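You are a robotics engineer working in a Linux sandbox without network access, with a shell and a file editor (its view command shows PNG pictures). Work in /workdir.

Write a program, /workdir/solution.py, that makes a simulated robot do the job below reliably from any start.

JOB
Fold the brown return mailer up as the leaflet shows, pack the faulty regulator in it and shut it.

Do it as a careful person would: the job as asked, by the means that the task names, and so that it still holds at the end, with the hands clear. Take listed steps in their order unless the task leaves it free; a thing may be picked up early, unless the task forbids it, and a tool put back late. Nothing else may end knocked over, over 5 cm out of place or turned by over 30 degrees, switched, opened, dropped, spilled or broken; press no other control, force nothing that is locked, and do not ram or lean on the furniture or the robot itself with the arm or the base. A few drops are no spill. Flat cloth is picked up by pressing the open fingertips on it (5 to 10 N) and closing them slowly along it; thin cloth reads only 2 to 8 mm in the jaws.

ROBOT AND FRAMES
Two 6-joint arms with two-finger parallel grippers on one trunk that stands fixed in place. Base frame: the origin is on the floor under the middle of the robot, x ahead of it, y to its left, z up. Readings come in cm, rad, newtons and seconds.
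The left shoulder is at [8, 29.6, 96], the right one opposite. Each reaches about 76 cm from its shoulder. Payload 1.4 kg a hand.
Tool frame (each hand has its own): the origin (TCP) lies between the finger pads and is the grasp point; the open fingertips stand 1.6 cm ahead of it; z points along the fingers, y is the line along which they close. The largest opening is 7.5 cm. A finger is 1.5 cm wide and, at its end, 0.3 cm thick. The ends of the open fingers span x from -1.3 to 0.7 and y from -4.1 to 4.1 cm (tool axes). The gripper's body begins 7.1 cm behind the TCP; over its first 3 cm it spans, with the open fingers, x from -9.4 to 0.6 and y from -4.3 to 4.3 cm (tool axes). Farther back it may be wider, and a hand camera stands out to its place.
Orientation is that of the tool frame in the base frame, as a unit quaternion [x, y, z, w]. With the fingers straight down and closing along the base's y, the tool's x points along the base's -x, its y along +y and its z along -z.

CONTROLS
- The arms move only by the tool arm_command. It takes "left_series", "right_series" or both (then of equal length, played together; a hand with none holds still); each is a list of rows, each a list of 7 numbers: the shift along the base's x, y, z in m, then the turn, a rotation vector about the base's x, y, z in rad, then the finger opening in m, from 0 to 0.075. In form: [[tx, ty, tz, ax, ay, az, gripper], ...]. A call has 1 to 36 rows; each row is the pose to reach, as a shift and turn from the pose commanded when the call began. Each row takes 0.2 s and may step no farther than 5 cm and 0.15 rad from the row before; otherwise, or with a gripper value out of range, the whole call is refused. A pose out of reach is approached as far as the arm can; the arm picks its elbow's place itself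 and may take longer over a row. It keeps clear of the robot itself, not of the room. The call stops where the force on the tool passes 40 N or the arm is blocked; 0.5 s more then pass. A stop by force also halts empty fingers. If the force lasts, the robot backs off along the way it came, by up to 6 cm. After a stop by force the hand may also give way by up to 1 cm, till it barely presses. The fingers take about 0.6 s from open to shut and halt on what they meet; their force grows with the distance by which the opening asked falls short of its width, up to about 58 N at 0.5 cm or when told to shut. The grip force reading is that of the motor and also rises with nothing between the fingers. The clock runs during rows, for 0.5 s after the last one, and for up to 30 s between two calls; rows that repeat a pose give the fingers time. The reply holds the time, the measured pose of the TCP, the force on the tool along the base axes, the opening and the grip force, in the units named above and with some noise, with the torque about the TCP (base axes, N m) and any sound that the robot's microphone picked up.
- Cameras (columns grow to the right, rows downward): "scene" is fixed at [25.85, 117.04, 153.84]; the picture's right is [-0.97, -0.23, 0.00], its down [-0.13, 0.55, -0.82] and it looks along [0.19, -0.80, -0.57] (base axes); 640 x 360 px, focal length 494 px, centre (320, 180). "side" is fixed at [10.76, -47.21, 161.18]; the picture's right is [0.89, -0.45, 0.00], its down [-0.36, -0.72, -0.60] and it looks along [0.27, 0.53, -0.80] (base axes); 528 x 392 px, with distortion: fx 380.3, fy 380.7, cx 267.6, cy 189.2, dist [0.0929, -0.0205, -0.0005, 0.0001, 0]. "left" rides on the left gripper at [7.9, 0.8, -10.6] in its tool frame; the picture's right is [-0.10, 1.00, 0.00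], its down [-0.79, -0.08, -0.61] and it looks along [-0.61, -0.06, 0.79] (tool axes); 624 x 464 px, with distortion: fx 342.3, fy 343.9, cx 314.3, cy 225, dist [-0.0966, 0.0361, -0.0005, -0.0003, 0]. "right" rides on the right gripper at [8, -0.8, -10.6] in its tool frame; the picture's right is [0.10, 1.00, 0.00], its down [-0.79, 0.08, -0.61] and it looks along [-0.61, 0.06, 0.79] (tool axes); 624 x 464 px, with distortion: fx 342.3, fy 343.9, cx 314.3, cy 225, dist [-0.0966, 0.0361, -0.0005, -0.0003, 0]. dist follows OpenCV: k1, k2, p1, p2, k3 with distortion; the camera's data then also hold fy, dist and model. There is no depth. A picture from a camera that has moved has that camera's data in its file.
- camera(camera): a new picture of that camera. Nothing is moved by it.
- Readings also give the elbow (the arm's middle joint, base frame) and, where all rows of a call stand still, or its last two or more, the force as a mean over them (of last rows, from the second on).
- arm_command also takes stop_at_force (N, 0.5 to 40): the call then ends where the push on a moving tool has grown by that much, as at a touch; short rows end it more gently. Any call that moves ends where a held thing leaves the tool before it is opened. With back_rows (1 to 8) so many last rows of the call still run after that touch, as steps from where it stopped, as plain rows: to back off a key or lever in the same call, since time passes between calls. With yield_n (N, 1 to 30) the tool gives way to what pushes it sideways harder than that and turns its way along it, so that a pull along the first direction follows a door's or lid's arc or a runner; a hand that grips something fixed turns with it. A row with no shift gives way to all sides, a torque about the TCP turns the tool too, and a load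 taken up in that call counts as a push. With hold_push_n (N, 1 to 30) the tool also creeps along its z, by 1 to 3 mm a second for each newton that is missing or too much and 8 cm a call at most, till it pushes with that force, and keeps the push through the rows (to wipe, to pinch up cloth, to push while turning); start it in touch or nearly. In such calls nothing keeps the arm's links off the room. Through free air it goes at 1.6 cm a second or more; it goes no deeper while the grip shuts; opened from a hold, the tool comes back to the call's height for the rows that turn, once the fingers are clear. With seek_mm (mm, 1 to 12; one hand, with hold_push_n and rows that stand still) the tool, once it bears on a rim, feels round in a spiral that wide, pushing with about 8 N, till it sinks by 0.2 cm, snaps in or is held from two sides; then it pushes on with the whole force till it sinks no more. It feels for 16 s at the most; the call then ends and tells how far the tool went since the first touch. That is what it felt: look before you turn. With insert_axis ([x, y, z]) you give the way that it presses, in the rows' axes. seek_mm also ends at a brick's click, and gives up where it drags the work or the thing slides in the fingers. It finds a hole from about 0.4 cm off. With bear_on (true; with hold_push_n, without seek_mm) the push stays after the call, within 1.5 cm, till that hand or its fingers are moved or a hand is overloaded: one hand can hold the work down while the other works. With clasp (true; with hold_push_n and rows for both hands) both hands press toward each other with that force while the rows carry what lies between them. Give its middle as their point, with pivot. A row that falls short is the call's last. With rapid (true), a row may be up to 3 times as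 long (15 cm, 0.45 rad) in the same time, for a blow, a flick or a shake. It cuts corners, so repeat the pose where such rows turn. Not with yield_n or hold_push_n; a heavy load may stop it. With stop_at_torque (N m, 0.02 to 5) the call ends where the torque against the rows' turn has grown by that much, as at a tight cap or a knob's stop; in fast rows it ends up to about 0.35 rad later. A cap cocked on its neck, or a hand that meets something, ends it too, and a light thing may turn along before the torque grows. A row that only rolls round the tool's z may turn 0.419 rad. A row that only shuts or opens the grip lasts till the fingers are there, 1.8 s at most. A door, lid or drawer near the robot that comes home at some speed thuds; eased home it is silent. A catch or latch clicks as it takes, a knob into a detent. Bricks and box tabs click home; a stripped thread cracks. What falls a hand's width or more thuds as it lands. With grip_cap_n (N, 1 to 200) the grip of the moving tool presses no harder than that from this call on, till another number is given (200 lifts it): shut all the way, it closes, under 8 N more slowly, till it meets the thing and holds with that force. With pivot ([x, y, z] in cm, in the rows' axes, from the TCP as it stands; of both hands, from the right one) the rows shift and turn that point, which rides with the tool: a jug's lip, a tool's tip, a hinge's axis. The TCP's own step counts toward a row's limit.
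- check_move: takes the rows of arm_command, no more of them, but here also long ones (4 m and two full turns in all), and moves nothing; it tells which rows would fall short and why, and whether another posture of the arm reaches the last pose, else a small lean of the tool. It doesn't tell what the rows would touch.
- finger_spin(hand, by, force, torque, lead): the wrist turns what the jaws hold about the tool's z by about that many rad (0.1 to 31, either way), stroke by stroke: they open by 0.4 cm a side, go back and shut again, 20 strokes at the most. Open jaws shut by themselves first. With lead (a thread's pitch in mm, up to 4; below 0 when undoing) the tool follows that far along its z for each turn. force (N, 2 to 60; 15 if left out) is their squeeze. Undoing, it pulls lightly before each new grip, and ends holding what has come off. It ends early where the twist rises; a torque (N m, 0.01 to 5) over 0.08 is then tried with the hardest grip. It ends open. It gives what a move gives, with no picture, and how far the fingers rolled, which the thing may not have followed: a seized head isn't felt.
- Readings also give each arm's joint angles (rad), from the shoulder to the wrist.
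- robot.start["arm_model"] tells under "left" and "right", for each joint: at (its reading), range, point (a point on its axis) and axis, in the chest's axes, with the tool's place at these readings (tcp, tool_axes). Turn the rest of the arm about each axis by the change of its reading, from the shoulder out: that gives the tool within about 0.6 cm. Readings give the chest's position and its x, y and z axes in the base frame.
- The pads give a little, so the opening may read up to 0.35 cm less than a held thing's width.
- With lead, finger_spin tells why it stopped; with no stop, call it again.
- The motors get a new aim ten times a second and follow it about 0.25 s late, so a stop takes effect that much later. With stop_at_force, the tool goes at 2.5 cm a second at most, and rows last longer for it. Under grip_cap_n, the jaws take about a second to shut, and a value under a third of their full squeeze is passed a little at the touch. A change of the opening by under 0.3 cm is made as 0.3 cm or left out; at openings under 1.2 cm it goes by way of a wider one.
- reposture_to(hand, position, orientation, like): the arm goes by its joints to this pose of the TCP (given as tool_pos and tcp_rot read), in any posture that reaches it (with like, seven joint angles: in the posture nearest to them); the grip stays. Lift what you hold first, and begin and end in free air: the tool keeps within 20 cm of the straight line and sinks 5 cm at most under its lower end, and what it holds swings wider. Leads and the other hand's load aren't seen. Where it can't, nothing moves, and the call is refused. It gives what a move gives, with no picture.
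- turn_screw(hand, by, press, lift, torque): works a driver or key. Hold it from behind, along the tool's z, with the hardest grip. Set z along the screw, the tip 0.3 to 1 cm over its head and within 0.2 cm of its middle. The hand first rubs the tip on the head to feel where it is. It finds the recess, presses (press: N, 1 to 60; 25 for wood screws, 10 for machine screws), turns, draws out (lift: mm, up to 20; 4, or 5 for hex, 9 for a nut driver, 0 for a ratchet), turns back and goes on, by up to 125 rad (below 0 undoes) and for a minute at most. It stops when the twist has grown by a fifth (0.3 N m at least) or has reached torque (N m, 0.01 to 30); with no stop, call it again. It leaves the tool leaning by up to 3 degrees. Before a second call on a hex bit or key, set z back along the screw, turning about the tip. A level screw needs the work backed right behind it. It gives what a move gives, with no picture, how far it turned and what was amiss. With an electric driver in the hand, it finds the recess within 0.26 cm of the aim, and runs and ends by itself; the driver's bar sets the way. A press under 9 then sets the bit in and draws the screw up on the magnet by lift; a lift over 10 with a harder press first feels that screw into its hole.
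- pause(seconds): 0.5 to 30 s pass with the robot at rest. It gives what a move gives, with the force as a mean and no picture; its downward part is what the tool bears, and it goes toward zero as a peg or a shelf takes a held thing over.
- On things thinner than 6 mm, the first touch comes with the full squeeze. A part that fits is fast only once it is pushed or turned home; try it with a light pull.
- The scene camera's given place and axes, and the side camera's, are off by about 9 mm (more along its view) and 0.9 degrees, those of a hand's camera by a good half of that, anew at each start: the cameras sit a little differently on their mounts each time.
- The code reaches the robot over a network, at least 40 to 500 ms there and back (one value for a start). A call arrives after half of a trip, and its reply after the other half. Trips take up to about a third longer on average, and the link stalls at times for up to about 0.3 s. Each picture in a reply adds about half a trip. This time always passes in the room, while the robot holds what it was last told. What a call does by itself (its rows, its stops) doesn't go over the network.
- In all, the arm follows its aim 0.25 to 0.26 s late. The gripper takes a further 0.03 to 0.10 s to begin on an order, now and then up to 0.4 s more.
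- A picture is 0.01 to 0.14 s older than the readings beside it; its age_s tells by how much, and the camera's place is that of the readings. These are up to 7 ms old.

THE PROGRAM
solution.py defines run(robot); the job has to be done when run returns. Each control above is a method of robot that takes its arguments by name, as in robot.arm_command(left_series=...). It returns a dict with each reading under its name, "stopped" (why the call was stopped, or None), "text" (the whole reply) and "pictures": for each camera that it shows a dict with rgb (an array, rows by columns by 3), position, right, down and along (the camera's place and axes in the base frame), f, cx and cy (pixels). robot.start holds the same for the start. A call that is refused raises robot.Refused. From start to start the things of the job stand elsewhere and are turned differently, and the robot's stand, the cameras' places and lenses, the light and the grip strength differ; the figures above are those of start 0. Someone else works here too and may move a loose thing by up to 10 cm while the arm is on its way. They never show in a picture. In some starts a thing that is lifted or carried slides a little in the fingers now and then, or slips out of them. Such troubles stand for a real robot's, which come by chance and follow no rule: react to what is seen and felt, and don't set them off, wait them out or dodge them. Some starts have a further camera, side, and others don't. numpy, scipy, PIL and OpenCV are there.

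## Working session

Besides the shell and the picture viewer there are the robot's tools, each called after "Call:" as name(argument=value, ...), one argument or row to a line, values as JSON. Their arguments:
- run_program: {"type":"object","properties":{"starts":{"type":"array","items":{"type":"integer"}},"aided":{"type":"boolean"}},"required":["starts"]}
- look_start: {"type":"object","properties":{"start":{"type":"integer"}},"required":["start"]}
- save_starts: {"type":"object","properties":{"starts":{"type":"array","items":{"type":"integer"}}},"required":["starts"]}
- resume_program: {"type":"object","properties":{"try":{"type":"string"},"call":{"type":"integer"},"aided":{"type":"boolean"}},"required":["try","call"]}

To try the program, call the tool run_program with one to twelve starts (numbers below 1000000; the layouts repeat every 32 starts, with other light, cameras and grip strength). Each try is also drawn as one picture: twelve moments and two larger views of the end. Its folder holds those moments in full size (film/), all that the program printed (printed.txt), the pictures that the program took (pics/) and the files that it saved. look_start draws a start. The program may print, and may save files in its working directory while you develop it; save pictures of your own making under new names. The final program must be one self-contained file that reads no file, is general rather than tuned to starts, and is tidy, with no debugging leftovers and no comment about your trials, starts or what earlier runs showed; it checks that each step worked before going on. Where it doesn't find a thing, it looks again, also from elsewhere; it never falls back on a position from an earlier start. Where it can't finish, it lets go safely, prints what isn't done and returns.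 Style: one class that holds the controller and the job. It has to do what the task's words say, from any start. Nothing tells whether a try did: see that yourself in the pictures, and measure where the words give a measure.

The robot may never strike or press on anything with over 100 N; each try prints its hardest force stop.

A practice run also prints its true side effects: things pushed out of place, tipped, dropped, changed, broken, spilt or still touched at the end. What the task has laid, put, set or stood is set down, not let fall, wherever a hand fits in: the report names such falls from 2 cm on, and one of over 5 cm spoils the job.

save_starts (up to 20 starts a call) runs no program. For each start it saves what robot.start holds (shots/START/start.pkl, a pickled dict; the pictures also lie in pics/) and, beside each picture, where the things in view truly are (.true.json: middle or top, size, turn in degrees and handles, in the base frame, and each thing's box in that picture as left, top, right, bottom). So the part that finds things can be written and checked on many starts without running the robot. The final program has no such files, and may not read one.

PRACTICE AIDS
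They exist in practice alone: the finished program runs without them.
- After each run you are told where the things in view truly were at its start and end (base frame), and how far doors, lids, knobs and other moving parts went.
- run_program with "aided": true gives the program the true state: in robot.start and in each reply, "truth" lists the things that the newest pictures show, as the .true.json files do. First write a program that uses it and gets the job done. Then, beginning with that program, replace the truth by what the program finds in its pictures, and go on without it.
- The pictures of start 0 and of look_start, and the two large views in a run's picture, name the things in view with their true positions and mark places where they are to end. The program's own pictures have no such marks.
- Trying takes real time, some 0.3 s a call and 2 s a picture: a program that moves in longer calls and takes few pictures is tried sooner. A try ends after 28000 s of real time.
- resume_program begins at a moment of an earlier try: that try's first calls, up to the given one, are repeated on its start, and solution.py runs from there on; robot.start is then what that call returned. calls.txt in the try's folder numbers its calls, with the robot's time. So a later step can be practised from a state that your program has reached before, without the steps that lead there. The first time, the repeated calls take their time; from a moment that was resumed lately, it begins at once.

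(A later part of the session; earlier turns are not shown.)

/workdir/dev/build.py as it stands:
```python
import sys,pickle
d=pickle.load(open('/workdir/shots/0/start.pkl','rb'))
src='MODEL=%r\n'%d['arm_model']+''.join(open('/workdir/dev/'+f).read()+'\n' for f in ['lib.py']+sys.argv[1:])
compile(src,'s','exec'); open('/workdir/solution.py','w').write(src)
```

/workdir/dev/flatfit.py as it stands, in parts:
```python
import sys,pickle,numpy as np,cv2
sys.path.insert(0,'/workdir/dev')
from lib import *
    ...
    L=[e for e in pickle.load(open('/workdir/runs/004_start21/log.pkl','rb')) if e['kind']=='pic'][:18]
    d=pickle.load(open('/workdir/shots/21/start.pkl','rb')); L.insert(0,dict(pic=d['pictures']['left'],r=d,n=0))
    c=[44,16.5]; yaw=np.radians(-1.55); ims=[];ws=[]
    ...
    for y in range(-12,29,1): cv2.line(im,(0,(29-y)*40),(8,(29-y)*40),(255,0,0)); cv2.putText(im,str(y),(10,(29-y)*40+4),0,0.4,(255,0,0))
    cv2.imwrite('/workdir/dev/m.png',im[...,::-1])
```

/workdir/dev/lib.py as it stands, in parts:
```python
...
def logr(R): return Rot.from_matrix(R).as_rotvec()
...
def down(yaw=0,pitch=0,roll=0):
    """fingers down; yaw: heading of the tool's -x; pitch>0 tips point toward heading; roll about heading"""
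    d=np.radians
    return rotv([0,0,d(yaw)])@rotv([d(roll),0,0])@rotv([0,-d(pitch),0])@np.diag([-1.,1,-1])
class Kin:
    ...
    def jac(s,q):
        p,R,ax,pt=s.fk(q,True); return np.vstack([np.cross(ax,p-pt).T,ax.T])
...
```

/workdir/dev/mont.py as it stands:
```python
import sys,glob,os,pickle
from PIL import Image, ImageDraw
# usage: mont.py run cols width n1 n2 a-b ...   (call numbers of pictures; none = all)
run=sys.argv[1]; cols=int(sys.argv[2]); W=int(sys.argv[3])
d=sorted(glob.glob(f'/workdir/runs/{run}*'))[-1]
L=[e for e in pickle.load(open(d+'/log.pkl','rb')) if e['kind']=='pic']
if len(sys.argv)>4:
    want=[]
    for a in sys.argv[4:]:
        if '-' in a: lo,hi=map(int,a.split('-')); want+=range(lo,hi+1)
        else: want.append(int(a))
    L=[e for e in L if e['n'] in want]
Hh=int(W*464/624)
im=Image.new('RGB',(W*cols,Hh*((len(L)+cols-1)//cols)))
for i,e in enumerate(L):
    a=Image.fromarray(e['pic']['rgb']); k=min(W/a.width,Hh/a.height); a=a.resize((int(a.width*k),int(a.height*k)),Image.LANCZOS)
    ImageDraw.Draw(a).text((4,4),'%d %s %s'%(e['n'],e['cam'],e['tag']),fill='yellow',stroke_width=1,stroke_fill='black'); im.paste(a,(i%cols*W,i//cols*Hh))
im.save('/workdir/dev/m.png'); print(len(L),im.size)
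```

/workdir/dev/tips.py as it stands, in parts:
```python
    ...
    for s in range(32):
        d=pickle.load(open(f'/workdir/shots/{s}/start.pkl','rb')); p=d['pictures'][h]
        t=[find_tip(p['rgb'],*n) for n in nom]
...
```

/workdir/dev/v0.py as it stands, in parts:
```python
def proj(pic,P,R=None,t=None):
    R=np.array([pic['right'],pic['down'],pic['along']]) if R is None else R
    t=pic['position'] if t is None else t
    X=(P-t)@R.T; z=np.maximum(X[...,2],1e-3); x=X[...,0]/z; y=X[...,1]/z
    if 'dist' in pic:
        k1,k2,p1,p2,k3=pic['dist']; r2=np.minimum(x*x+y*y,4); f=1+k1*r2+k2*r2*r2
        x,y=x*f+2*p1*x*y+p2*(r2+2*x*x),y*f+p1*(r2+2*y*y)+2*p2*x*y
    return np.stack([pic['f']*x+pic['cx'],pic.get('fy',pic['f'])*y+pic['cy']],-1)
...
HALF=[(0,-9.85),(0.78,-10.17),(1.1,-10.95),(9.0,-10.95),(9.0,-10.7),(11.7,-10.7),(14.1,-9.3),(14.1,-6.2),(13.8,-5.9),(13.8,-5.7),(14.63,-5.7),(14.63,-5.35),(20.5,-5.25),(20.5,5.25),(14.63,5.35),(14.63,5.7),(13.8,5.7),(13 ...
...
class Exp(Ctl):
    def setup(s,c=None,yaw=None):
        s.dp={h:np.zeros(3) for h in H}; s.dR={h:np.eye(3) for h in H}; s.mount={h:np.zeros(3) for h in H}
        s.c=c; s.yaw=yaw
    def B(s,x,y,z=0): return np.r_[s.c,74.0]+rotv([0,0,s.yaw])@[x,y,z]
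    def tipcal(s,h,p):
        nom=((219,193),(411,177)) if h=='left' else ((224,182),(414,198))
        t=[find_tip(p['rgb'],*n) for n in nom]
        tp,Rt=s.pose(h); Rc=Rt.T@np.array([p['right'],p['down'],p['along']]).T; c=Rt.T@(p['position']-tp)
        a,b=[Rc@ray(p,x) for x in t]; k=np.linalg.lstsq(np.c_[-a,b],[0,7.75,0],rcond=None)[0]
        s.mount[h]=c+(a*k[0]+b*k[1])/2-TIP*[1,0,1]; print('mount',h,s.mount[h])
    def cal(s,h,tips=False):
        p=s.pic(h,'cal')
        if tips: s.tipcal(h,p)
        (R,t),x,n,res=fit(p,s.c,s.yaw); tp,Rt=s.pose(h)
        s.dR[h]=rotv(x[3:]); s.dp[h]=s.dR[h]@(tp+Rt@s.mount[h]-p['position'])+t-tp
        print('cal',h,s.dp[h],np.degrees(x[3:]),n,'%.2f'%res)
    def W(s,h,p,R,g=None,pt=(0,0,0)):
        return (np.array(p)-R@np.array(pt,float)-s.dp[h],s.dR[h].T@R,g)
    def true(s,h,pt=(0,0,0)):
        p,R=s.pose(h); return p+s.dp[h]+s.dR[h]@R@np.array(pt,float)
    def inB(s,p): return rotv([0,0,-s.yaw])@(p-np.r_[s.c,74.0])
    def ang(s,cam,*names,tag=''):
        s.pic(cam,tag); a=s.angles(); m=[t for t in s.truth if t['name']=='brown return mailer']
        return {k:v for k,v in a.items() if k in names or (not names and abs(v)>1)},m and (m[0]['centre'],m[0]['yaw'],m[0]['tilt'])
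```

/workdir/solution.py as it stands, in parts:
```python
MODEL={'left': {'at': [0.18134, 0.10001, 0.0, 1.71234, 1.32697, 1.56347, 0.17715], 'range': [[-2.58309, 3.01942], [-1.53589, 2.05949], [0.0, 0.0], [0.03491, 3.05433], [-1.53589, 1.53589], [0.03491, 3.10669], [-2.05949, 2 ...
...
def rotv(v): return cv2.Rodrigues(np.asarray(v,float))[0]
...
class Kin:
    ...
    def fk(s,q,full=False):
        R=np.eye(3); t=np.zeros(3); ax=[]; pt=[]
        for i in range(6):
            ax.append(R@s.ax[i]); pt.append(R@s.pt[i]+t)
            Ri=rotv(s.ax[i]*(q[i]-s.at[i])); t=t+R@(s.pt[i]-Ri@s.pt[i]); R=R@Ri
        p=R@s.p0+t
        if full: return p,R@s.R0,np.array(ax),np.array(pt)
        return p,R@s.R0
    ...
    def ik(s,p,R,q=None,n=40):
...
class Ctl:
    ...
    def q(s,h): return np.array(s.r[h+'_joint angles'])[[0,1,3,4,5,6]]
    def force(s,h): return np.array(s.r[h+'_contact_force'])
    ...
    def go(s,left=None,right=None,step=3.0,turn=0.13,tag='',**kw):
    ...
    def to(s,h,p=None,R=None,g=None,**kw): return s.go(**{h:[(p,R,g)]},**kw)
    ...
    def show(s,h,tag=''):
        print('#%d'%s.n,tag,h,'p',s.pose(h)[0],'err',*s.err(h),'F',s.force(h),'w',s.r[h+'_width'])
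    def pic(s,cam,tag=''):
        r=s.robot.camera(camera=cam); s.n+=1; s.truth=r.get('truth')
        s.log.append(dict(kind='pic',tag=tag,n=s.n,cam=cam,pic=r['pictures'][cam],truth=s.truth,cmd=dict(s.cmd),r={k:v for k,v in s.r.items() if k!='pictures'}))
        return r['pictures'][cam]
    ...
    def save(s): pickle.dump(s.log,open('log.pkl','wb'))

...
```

```bash
cd /workdir
cat > dev/layout.py <<'E'
import sys,pickle,numpy as np,cv2
sys.path.insert(0,'/workdir/dev')
from rect import proj
S=3; ims=[]
for s in range(32):
    d=pickle.load(open(f'/workdir/shots/{s}/start.pkl','rb'))
    Y,X=np.meshgrid(np.arange(70,-60,-1/S),np.arange(100,5,-1/S)); P=np.stack([X,Y,X*0+74],-1)
    acc=[]
    for cam in ('scene','side','left','right'):
        p=d['pictures'][cam]; uv=proj(p,P).astype(np.float32); im=cv2.remap(p['rgb'],uv[...,0],uv[...,1],1).astype(np.float32)
        im[((P-p['position'])@p['along'])<5]=0
        acc.append(im/max(np.percentile(p['rgb'],90),1)*200*(1 if cam in('scene','side') else 0.6))
    A=np.array(acc); k=A.sum(-1).argmax(0); im=np.clip(np.take_along_axis(A,k[None,...,None],0)[0],0,255).astype(np.uint8)
    for x in range(10,100,10): cv2.line(im,(0,(100-x)*S),(im.shape[1],(100-x)*S),(0,0,255) if x!=30 else (255,0,0))
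    cv2.line(im,(70*S,0),(70*S,999),(0,0,255)); cv2.putText(im,str(s),(3,15),0,0.6,(255,255,0),2)
    ims.append(im)
ims=ims[int(sys.argv[1]):][:20]
cv2.imwrite('/workdir/dev/m.png',np.vstack([np.hstack(ims[i:i+5]) for i in range(0,20,5)])[...,::-1])
E
python3 dev/layout.py 0
```

```text
(no output)
```

View /workdir/dev/m.png

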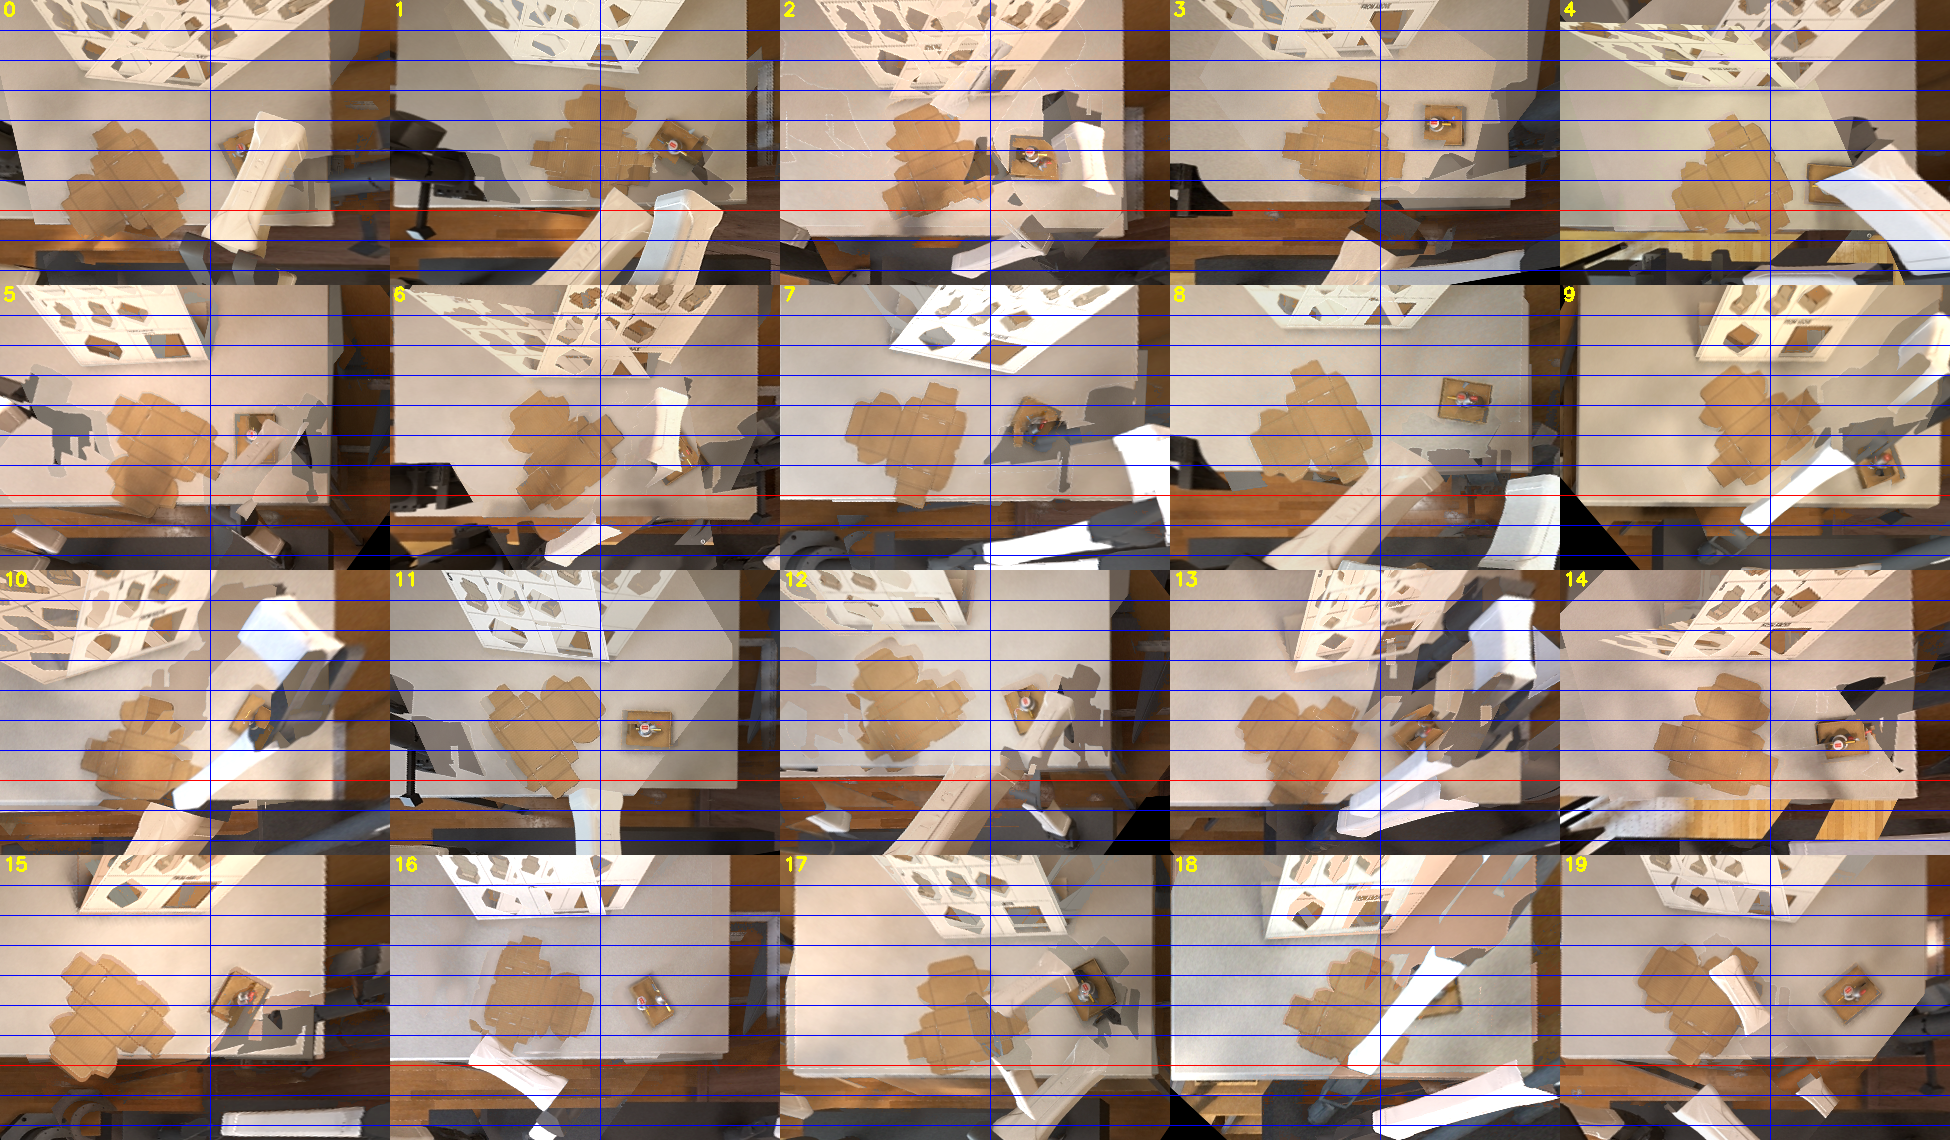

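```bash
cd /workdir
cat > dev/e3.py <<'E'
def stick(head,pitch,roll=0):
    return down(head,pitch)@rotv([0,0,np.radians(roll)])
def run(robot):
    c=Exp(robot); c.setup([47.6,12.7],np.radians(-99.7))
    def upd(cam='scene'):
        c.pic(cam); t={t['name']:t for t in c.truth}; m=t['brown return mailer']; c.c=m['centre'][:2]; c.yaw=np.radians(m['yaw']); print(m['centre'],m['yaw'],m['tilt'])
    try:
        c.to('left',[42,14,86],down(0,0)); c.cal('left',True)
        c.to('right',[42,-14,86],down(0,0)); c.tipcal('right',c.pic('right'))
        pt=(0,0,1.6); R=down(-10,0)
        c.go(left=[c.W('left',c.B(-3,2,2),R,7.5,pt)])
        c.go(left=[c.W('left',c.B(-3,2,0),R,7.5,pt)],step=0.5); c.show('left')
        c.c=[39,8]; c.yaw=np.radians(-90); R=down(0,0)
        c.go(left=[c.W('left',c.B(-3,2,0),R,7.5,pt)],step=1); c.show('left'); upd()
        c.go(left=[c.W('left',c.B(-3,2,2),R,7.5,pt)]); c.cal('left')
        R=down(0,0,-10)
        c.go(left=[c.W('left',c.B(-3,3,2),down(0,15),0,pt),c.W('left',c.B(-3,3,-0.7),down(0,15),0,pt)],step=1);c.show('left')
        R=stick(45,45,-60); print(R)
        c.go(right=[([30,-12,88],down(20,20)),c.W('right',c.B(4,-13.5,3),R,0,pt)]); c.cal('right')
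        c.go(right=[c.W('right',c.B(4,-13.5,-2.5),R,0,pt),c.W('right',c.B(4,-9.5,-2.5),R,0,pt)],step=1)
        for y,z in [(-9.5,-2),(-9.5,-1.5),(-9.5,-1),(-9.5,-0.5),(-9.5,0),(-9.5,.5),(-9.5,1),(-9.5,-1.5),(-9,2),(-8.5,2.8),(-10,0),(-8,3.2),(-7,3.6),(-6,3.8),(-5,3.8),(-8,3.8)]:
            c.go(right=[c.W('right',c.B(4,y,z),R,0,pt)],step=0.4); a=c.ang('right'); print(y,z,c.inB(c.true('right',pt)),c.force('right'),c.force('left'),a)
        c.robot.pause(seconds=20); print(c.ang('right')); c.pic('scene'); c.pic('side')
    finally: c.save()
E
python3 dev/build.py v0.py e3.py; python3 - <<'E'
import sys; sys.path.insert(0,'/workdir'); 
from solution import *
K={h:Kin(MODEL[h],np.array([0,0,96.])) for h in H}
for r in (-90,-60,0,60,90):
  R=stick(45,45,r); p=np.array([27,4,73.]); q=K['right'].ik(p,R); print(r,q,R[:,0],R[:,1],K['right'].fk(q[0],True)[3][2:].ravel(),p+R@[8,-.8,-10.6])
E
```

```text
-90 (array([ 1.25,  0.77,  2.41, -0.77,  1.89, -1.23]), np.float64(1.3462970140492384e-05), np.float64(0.6430453958571869)) [ 0.71 -0.71 -0.  ] [-0.5  -0.5  -0.71] [ 12.42 -10.69 114.98  14.02  -5.89  90.27  16.51   1.59  87.39  17.34   0.56  82.26] [27.76 -6.56 81.06]
-60 (array([ 1.21,  0.71,  2.38, -0.69,  1.87, -0.74]), np.float64(0.0007954135163708269), np.float64(0.6769522392823717)) [ 0.36 -0.86 -0.35] [-0.79 -0.08 -0.61] [ 12.79 -11.95 115.95  15.33  -5.19  91.78  18.12   2.21  88.97  18.85   1.24  83.81] [25.23 -8.14 78.16]
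0 (array([ 1.08,  0.65,  2.39, -0.66,  1.78,  0.21]), np.float64(0.00046564452055201954), np.float64(0.6672548667476614)) [-0.5  -0.5  -0.71] [-0.71  0.71  0.  ] [ 14.48 -14.09 116.98  18.47  -6.63  93.21  22.23   0.4   90.6   22.65  -0.35  85.37] [18.27 -5.87 74.84]
60 (array([ 0.97,  0.69,  2.48, -0.81,  1.7 ,  1.18]), np.float64(0.0008172449715498003), np.float64(0.5709225591484635)) [-0.86  0.36 -0.35] [0.08 0.79 0.61] [ 16.66 -14.41 116.29  19.55 -10.19  91.59  24.07  -3.58  89.08  24.24  -4.14  83.82] [14.74  0.97 77.18]
90 (array([ 0.96,  0.76,  2.54, -0.93,  1.69,  1.7 ]), np.float64(6.223455318101264e-05), np.float64(0.3644329189656408)) [-0.71  0.71 -0.  ] [0.5  0.5  0.71] [ 17.55 -13.48 115.16  18.82 -11.67  90.03  23.41  -5.12  87.53  23.56  -5.66  82.27] [15.64  3.96 79.93]
```

Call:
run_program(
  starts=[3],
  aided=true,
)

```text
start 3: the program ran to its end; ended at 89 s after 50 calls; force stops 0; side effects: rp mailer is still touched; picture: runs/009_start3/film.png
truly, at the start (base frame, cm): brown return mailer middle [47.6, 12.7, 74.1], turned -100.0 degrees; faulty regulator middle [58.3, -19.7, 76.0], turned 89.0 degrees; brown return mailer inside top [48.0, 12.6, 74.3], turned -100.0 degrees; brown return mailer front wall middle [39.5, 14.1, 74.1], turned to 0.0 degrees (shut 90.0, open 0.0); brown return mailer right front ear middle [37.6, 2.8, 74.1], turned to -0.0 degrees (shut 90.0, open 0.0); brown return mailer left front ear middle [41.6, 25.4, 74.1], turned to -0.0 degrees (shut 90.0, open 0.0); brown return mailer right outer wall middle [45.6, 0.8, 74.1], turned to -0.0 degrees (shut 90.0, open 0.0); brown return mailer left outer wall middle [49.7, 24.5, 74.1], turned to -0.0 degrees (shut 90.0, open 0.0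); brown return mailer right wall top middle [45.1, -2.1, 74.1], turned to 0.0 degrees (shut 90.0, open 0.0); brown return mailer left wall top middle [50.2, 27.4, 74.1], turned to 0.0 degrees (shut 90.0, open 0.0); brown return mailer right inner wall middle [44.6, -5.0, 74.1], turned to 0.0 degrees (shut 90.0, open 0.0); brown return mailer left inner wall middle [50.7, 30.3, 74.1], turned to 0.0 degrees (shut 90.0, open 0.0); brown return mailer back wall middle [55.8, 11.2, 74.1], turned to -0.0 degrees (shut 90.0, open 0.0); brown return mailer right back ear middle [53.7, 0.0, 74.1], turned to 0.0 degrees (shut 90.0, open 0.0); brown return mailer left back ear middle [57.7, 22.6, 74.1], turned to 0.0 degrees (shut 90.0, open 0.0); brown return mailer lid middle [63.9, 9.8, 74.1], turned to -0.0 degrees (shut 90.0, open 0.0)
truly, at the end (base frame, cm): brown return mailer middle [44.9, 9.1, 74.1], turned -84.0 degrees; faulty regulator middle [58.3, -19.7, 76.0], turned 89.0 degrees; brown return mailer inside top [45.3, 9.1, 74.3], turned -84.0 degrees; brown return mailer front wall middle [36.7, 8.2, 74.1], turned to 0.0 degrees (shut 90.0, open 0.0); brown return mailer back wall middle [53.2, 10.0, 74.2], turned to 0.1 degrees (shut 90.0, open 0.0); brown return mailer left outer wall middle [43.7, 21.0, 74.2], turned to 0.4 degrees (shut 90.0, open 0.0); brown return mailer left back ear middle [51.9, 21.3, 74.2], turned to 0.0 degrees (shut 90.0, open 0.0); brown return mailer right front ear middle [38.0, -3.2, 74.2], turned to 0.0 degrees (shut 90.0, open 0.0); brown return mailer left wall top middle [43.4, 24.0, 74.2], turned to -0.0 degrees (shut 90.0, open 0.0); brown return mailer left front ear middle [35.6, 19.6, 74.2], turned to 0.0 degrees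 (shut 90.0, open 0.0); brown return mailer lid middle [61.3, 10.8, 74.2], turned to -0.0 degrees (shut 90.0, open 0.0); brown return mailer right outer wall middle [46.2, -2.8, 74.2], turned to 0.1 degrees (shut 90.0, open 0.0); brown return mailer left inner wall middle [43.1, 26.9, 74.2], turned to -0.0 degrees (shut 90.0, open 0.0); brown return mailer right back ear middle [54.3, -1.5, 74.2], turned to 0.0 degrees (shut 90.0, open 0.0); brown return mailer left lid wing middle [60.4, 20.9, 74.2], turned to 0.1 degrees (shut 90.0, open 0.0); brown return mailer right wall top middle [46.5, -5.8, 74.2], turned to -0.0 degrees (shut 90.0, open 0.0)
truly, parts that move: brown return mailer front wall turns from 90 (shut) to 0 (open) degrees: 0 at the start, 0 to 13.4 on the way, 0 at the end; brown return mailer right front ear turns from 90 (shut) to 0 (open) degrees: -0 at the start, -0 to -0 on the way, 0 at the end; brown return mailer left front ear turns from 90 (shut) to 0 (open) degrees: -0 at the start, -0 to -0 on the way, 0 at the end; brown return mailer right outer wall turns from 90 (shut) to 0 (open) degrees: -0 at the start, -0 to 0.3 on the way, 0.1 at the end; brown return mailer left outer wall turns from 90 (shut) to 0 (open) degrees: -0 at the start, -0 to 0.4 on the way, 0.4 at the end; brown return mailer right wall top turns from 90 (shut) to 0 (open) degrees: 0 at the start, 0 to 0 on the way, -0 at the end; brown return mailer left wall top turns from 90 (shut) to 0 (open) degrees: 0 at the start, 0 to 0 on the way, -0 at the end; brown return mailer right inner wall turns from 90 (shut) to 0 (open) degrees: 0 at the start, 0 to 0 on the way, -0 at the end
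1] err [1.47 0.06 0.41] [-0.14 -3.19 -0.07] F [ 5.3  2.4 11. ] w 7.49
[42.5, 9.9, 74.1] -96.0 0
cal left [ 0.19  1.   -0.42] [-0.31  2.3   2.27] 41 0.52
#11  left p [45.13 11.61 76.12] err [-0.06  0.04  0.85] [-0.01  0.05 -0.  ] F [-4.2  1.2 19.5] w 0.0
[[ 0.36 -0.79  0.5 ]
 [-0.86 -0.08  0.5 ]
 [-0.35 -0.61 -0.71]]
cal right [-0.77 -0.02  0.67] [ 2.75  0.2  -0.49] 123 0.39
  #14  None ["right hand out of reach, approached as far as the arm can: row 5 (row 5: the arm would meet the robot's body; short by 0.6 cm and 0.0 rad)", 'the right wrist leant on something, up to 7 N']
  #15  None ['the right wrist leant on something, up to 8 N']
-9.5 -2 [  4.24 -10.1   -2.59] [-5.  -1.6  4.2] [-3.1  1.  19.5] ({}, ([42.4, 9.9, 74.1], -96.0, 0))
-9.5 -1.5 [  4.23 -10.12  -2.29] [-0.1  4.4 -6.3] [-2.2  0.3 19.4] ({'front wall': 2.4}, ([42.4, 9.9, 74.1], -96.0, 0))
-9.5 -1 [  4.3  -10.16  -1.9 ] [-1.5  1.2 -5.8] [-3.2  1.1 20. ] ({'front wall': 2.9}, ([42.4, 9.9, 74.1], -96.0, 0))
-9.5 -0.5 [  4.39 -10.19  -1.49] [-2.1  1.4 -4.9] [-2.8  1.4 19.8] ({'front wall': 3.6}, ([42.4, 9.9, 74.1], -96.0, 0))
-9.5 0 [  4.43 -10.22  -1.08] [ 0.7  1.8 -5.8] [-2.5  1.3 19.5] ({'front wall': 7.3}, ([42.5, 9.9, 74.1], -96.0, 0))
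-9.5 0.5 [  4.58 -10.3   -0.62] [-0.5  1.  -5.8] [-2.3  0.4 19.8] ({'front wall': 8.3}, ([42.5, 9.9, 74.1], -96.0, 0))
-9.5 1 [  4.65 -10.35  -0.26] [-0.2  1.8 -4.2] [-2.9  1.  19.1] ({'front wall': 9.0}, ([42.5, 9.9, 74.1], -96.0, 0))
-9.5 -1.5 [  4.37 -10.13  -2.06] [-2.3 -2.7  3.1] [-1.6  1.1 19.4] ({}, ([42.5, 9.9, 74.1], -96.0, 0))
-9 2 [  4.85 -10.15   0.5 ] [-0.3  3.3 -7.3] [-2.   0.2 19.2] ({'front wall': 11.8}, ([42.7, 9.8, 74.1], -95.0, 0))
-8.5 2.8 [ 5.15 -9.88  1.01] [-3.3  0.7 -7.3] [-2.   0.7 18.6] ({'front wall': 13.3}, ([42.9, 9.6, 74.2], -93.0, 0))
-10 0 [  4.34 -10.4   -0.54] [-0.5 -3.   2.1] [-1.   0.3 17.9] ({'front wall': 1.2}, ([42.9, 9.6, 74.1], -93.0, 0))
-8 3.2 [ 5.01 -9.35  1.36] [-3.1  0.  -6.2] [ 0.  -0.5 18.2] ({'front wall': 13.2}, ([43.4, 9.4, 74.2], -91.0, 0))
-7 3.6 [ 5.55 -8.74  1.46] [-4.9 -2.1 -5.9] [-0.6  0.6 17.1] ({'front wall': 13.4}, ([43.8, 9.2, 74.2], -89.0, 0))
-6 3.8 [ 6.04 -8.02  1.4 ] [-6.1 -3.6 -6.4] [-0.7 -0.4 15.5] ({'front wall': 12.4}, ([44.3, 9.1, 74.2], -86.0, 0))
-5 3.8 [ 6.31 -7.2   1.43] [-7.1 -5.  -2.1] [-0.1  0.9 15.1] ({'front wall': 12.4}, ([45.0, 9.1, 74.2], -84.0, 1))
-8 3.8 [ 4.41 -8.35  3.19] [ 3.2  2.3 -2.9] [ 0.3 -0.6 14.2] ({}, ([45.0, 9.1, 74.1], -84.0, 0))
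({}, ([44.9, 9.1, 74.1], -84.0, 0))
```

```bash
cd /workdir; python3 dev/mont.py 009 6 320
```

```text
24 (1920, 948)
```

View /workdir/dev/m.png

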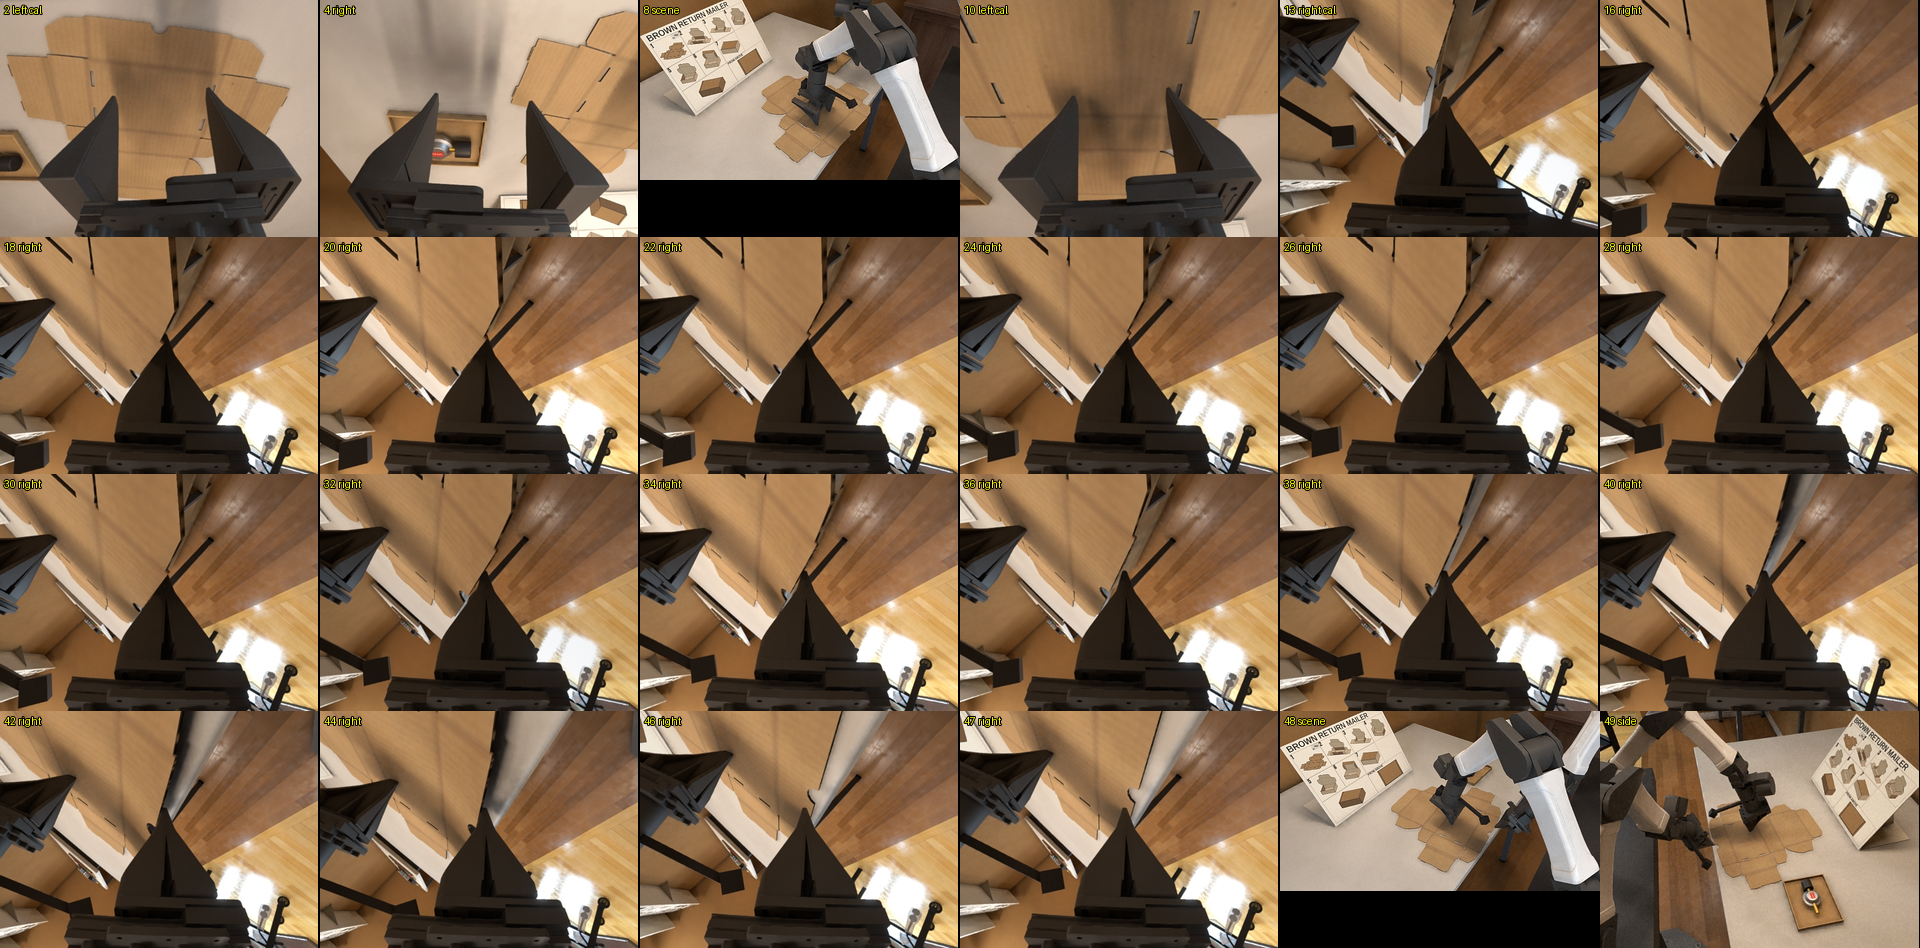

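```bash
cd /workdir; head -8 runs/009_start3/printed.txt; cat > dev/plate.py <<'E'
import sys,pickle,numpy as np,cv2
sys.path.insert(0,'/workdir/dev')
from rect import proj
z1,z0,x0,x1,yy=map(float,sys.argv[1:6])
ims=[]
for s,cam in [(0,'scene'),(0,'side'),(4,'scene'),(7,'scene'),(15,'scene'),(28,'scene')]:
    p=pickle.load(open(f'/workdir/shots/{s}/start.pkl','rb'))['pictures'][cam]
    im=(255*(p['rgb']/255)**0.6).astype(np.uint8)
    for z in (z1,z0):
        c=np.array([[x0,-yy,z],[x1,-yy,z],[x1,yy,z],[x0,yy,z],[x0,-yy,z]]); P=np.vstack([np.linspace(a,b,20) for a,b in zip(c,c[1:])])
        cv2.polylines(im,[proj(p,P).astype(np.int32)],False,(255,0,0) if z==z1 else (0,255,0))
    o=np.zeros((400,640,3),np.uint8); o[:im.shape[0],:im.shape[1]]=im[:400,:640]; ims.append(o)
cv2.imwrite('/workdir/dev/m.png',np.vstack([np.hstack(ims[:3]),np.hstack(ims[3:])])[...,::-1])
E
python3 dev/plate.py 89 85 -10 13 42
```

```text
mount left [0.21 0.07 0.24]
cal left [-0.1   0.67 -0.  ] [0.16 3.68 2.68] 211 0.58
mount right [-0.09  0.23  0.05]
#6  left p [50.08 14.59 75.92] err [-0.1  -0.06  0.32] [-0.28  0.05  0.27] F [-7.4  0.4  7. ] w 7.49
#7  left p [42.57 10.39 76.01] err [1.47 0.06 0.41] [-0.14 -3.19 -0.07] F [ 5.3  2.4 11. ] w 7.49
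[42.5, 9.9, 74.1] -96.0 0
cal left [ 0.19  1.   -0.42] [-0.31  2.3   2.27] 41 0.52
#11  left p [45.13 11.61 76.12] err [-0.06  0.04  0.85] [-0.01  0.05 -0.  ] F [-4.2  1.2 19.5] w 0.0
```

View /workdir/dev/m.png

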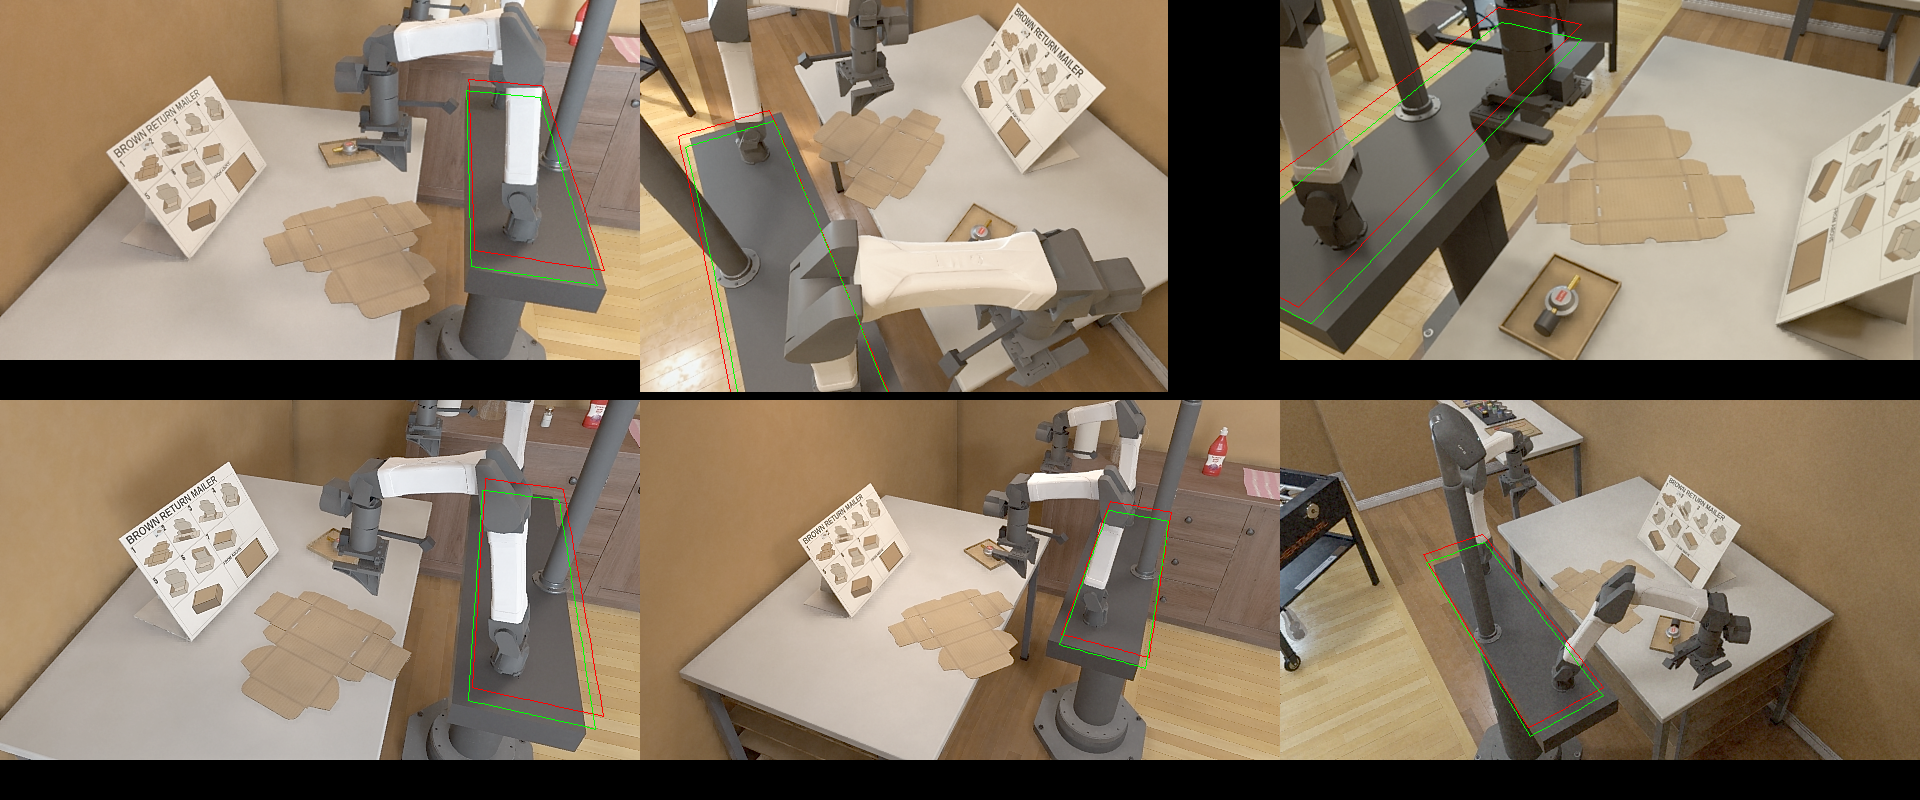

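```bash
cd /workdir
cat > dev/stiff.py <<'E'
import sys,pickle,glob,numpy as np
sys.path.insert(0,'/workdir/dev')
from lib import *
d=pickle.load(open('/workdir/shots/0/start.pkl','rb'))
K={h:Kin(d['arm_model'][h],np.array([0,0,96.])) for h in H}
X=[];Y=[]
for f in sorted(glob.glob('/workdir/runs/00[4-9]*/log.pkl')):
    for e in pickle.load(open(f,'rb')):
        if e['kind']!='move' or 'out of reach' in e['r']['text']: continue
        for h in H:
            r=e['r']; q=np.array(r[h+'_joint angles'])[[0,1,3,4,5,6]]; J=K[h].jac(q)
            p=np.array(r[h+'_tool_pos']); R=Rot.from_quat(r[h+'_tcp_rot']).as_matrix()
            dq=np.linalg.solve(J,np.r_[p-e['cmd'][h][0],logr(R@e['cmd'][h][1].T)])
            J[:3]/=100; X.append(dq); Y.append(J.T@np.r_[r[h+'_contact_force'],r[h+'_moment']])
X=np.array(X);Y=np.array(Y)
for j in range(6):
    k=np.polyfit(X[:,j],Y[:,j],1); print(j+1,k,'res',(Y[:,j]-np.polyval(k,X[:,j])).std().round(3),'range',X[:,j].min().round(3),X[:,j].max().round(3))
    o=np.argsort(X[:,j]); print('   ',[(round(X[i,j]*1000),round(Y[i,j],2).item()) for i in o[[0,3,8,20,50,len(o)//2,-50,-20,-8,-3,-1]]])
E
python3 dev/stiff.py
```

```text
1 [214.18  -0.2 ] res 0.609 range -0.019 0.01
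    [(-19, -5.94), (-12, -4.75), (-9, -1.72), (-5, -3.45), (-4, -1.35), (0, -0.51), (2, -0.06), (4, 0.14), (7, 0.15), (8, 0.8), (10, 1.28)]
2 [302.7   -0.29] res 1.464 range -0.024 0.023
    [(-24, -8.96), (-23, -8.74), (-23, -8.55), (-21, -8.73), (-15, -5.12), (-3, -0.48), (0, 0.08), (7, 0.38), (17, 2.23), (20, 3.12), (23, 2.79)]
3 [199.21  -0.35] res 1.372 range -0.017 0.029
    [(-17, -4.19), (-17, -3.84), (-15, -4.48), (-14, -4.1), (-7, 1.43), (-1, 0.15), (3, -0.06), (6, 0.89), (9, 1.6), (27, 0.96), (29, 1.95)]
4 [11.74  0.24] res 0.588 range -0.045 0.106
    [(-45, -0.59), (-33, -0.3), (-13, 0.9), (-4, -0.07), (-1, 0.94), (5, 0.38), (34, 1.17), (52, 0.67), (56, 0.05), (69, 1.53), (106, 1.91)]
5 [19.52 -0.05] res 0.305 range -0.03 0.045
    [(-30, -0.69), (-28, -0.65), (-23, -0.82), (-17, -0.28), (-9, -0.96), (0, -0.01), (6, -0.02), (15, 0.22), (25, 0.36), (37, 0.58), (45, 0.95)]
6 [12.45  0.01] res 0.079 range -0.024 0.029
    [(-24, -0.35), (-22, -0.29), (-18, -0.11), (-8, -0.16), (-5, -0.06), (-1, -0.02), (1, 0.17), (7, 0.07), (11, 0.2), (24, 0.43), (29, 0.46)]
```

```bash
cd /workdir
cat >> dev/v0.py <<'E'
KJ=np.array([250,350,250,20,22,18.])
def WF(s,h,p,R,g=None,pt=(0,0,0),F=(0,0,0)):
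    "pose that makes the tool point push with F (blank frame) at p"
    p1,R1,g=s.W(h,p,R,g,pt); q=s.kin[h].ik(p1,R1,s.q(h))[0]; J=s.kin[h].jac(q); F=rotv([0,0,s.yaw])@np.array(F,float)
    tau=(J[:3].T@F+J[3:].T@np.cross(R1@np.array(pt),F))/100; d=J@(tau/KJ)
    return p1+d[:3],rotv(d[3:])@R1,g
Exp.WF=WF
def stick(head,pitch,roll=0):
    return down(head,pitch)@rotv([0,0,np.radians(roll)])
E
cat > dev/e4.py <<'E'
def run(robot):
    c=Exp(robot); c.setup([47.6,12.7],np.radians(-99.7))
    try:
        c.to('left',[42,14,86],down(0,0)); c.cal('left',True)
        c.to('right',[42,-14,86],down(0,0)); c.tipcal('right',c.pic('right'))
        pt=(0,0,1.6); R=down(-10,0,-15)
        c.go(left=[c.W('left',c.B(2,0,2),R,0,pt),c.WF('left',c.B(2,0,0.27),R,0,pt,(0,0,-22))],step=1);c.show('left')
        R=down(-10,0,20); pt=(0,-3.75,1.6)
        c.go(right=[c.W('right',c.B(22,0,2),R,7.5,pt)]); c.cal('right')
        c.go(right=[c.WF('right',c.B(22,0,0),R,7.5,pt,(0,0,-2))],step=0.5)
        c.go(right=[c.WF('right',c.B(20.5,0,0),R,7.5,pt,(-6,0,-1))],step=0.3); print(c.inB(c.true('right',pt)),c.force('right'),c.ang('right'))
        for a in [1.5,3,5,8,12,16,20,25,30,35,40,45]:
            t=np.radians(a); e=np.array([np.cos(t),0,np.sin(t)]); R=down(-10,0,20+a*0.7)
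            c.go(right=[c.WF('right',c.B(*([9.33,0,0]+11.17*e)),R,7.5,pt,-6*e+np.array([-e[2],0,e[0]])*min(1.5,a/10))],step=0.25); print(a,c.inB(c.true('right',pt)),c.force('right'),c.ang('right'))
    finally: c.save()
E
python3 dev/build.py v0.py e4.py
```

```text
(no output)
```

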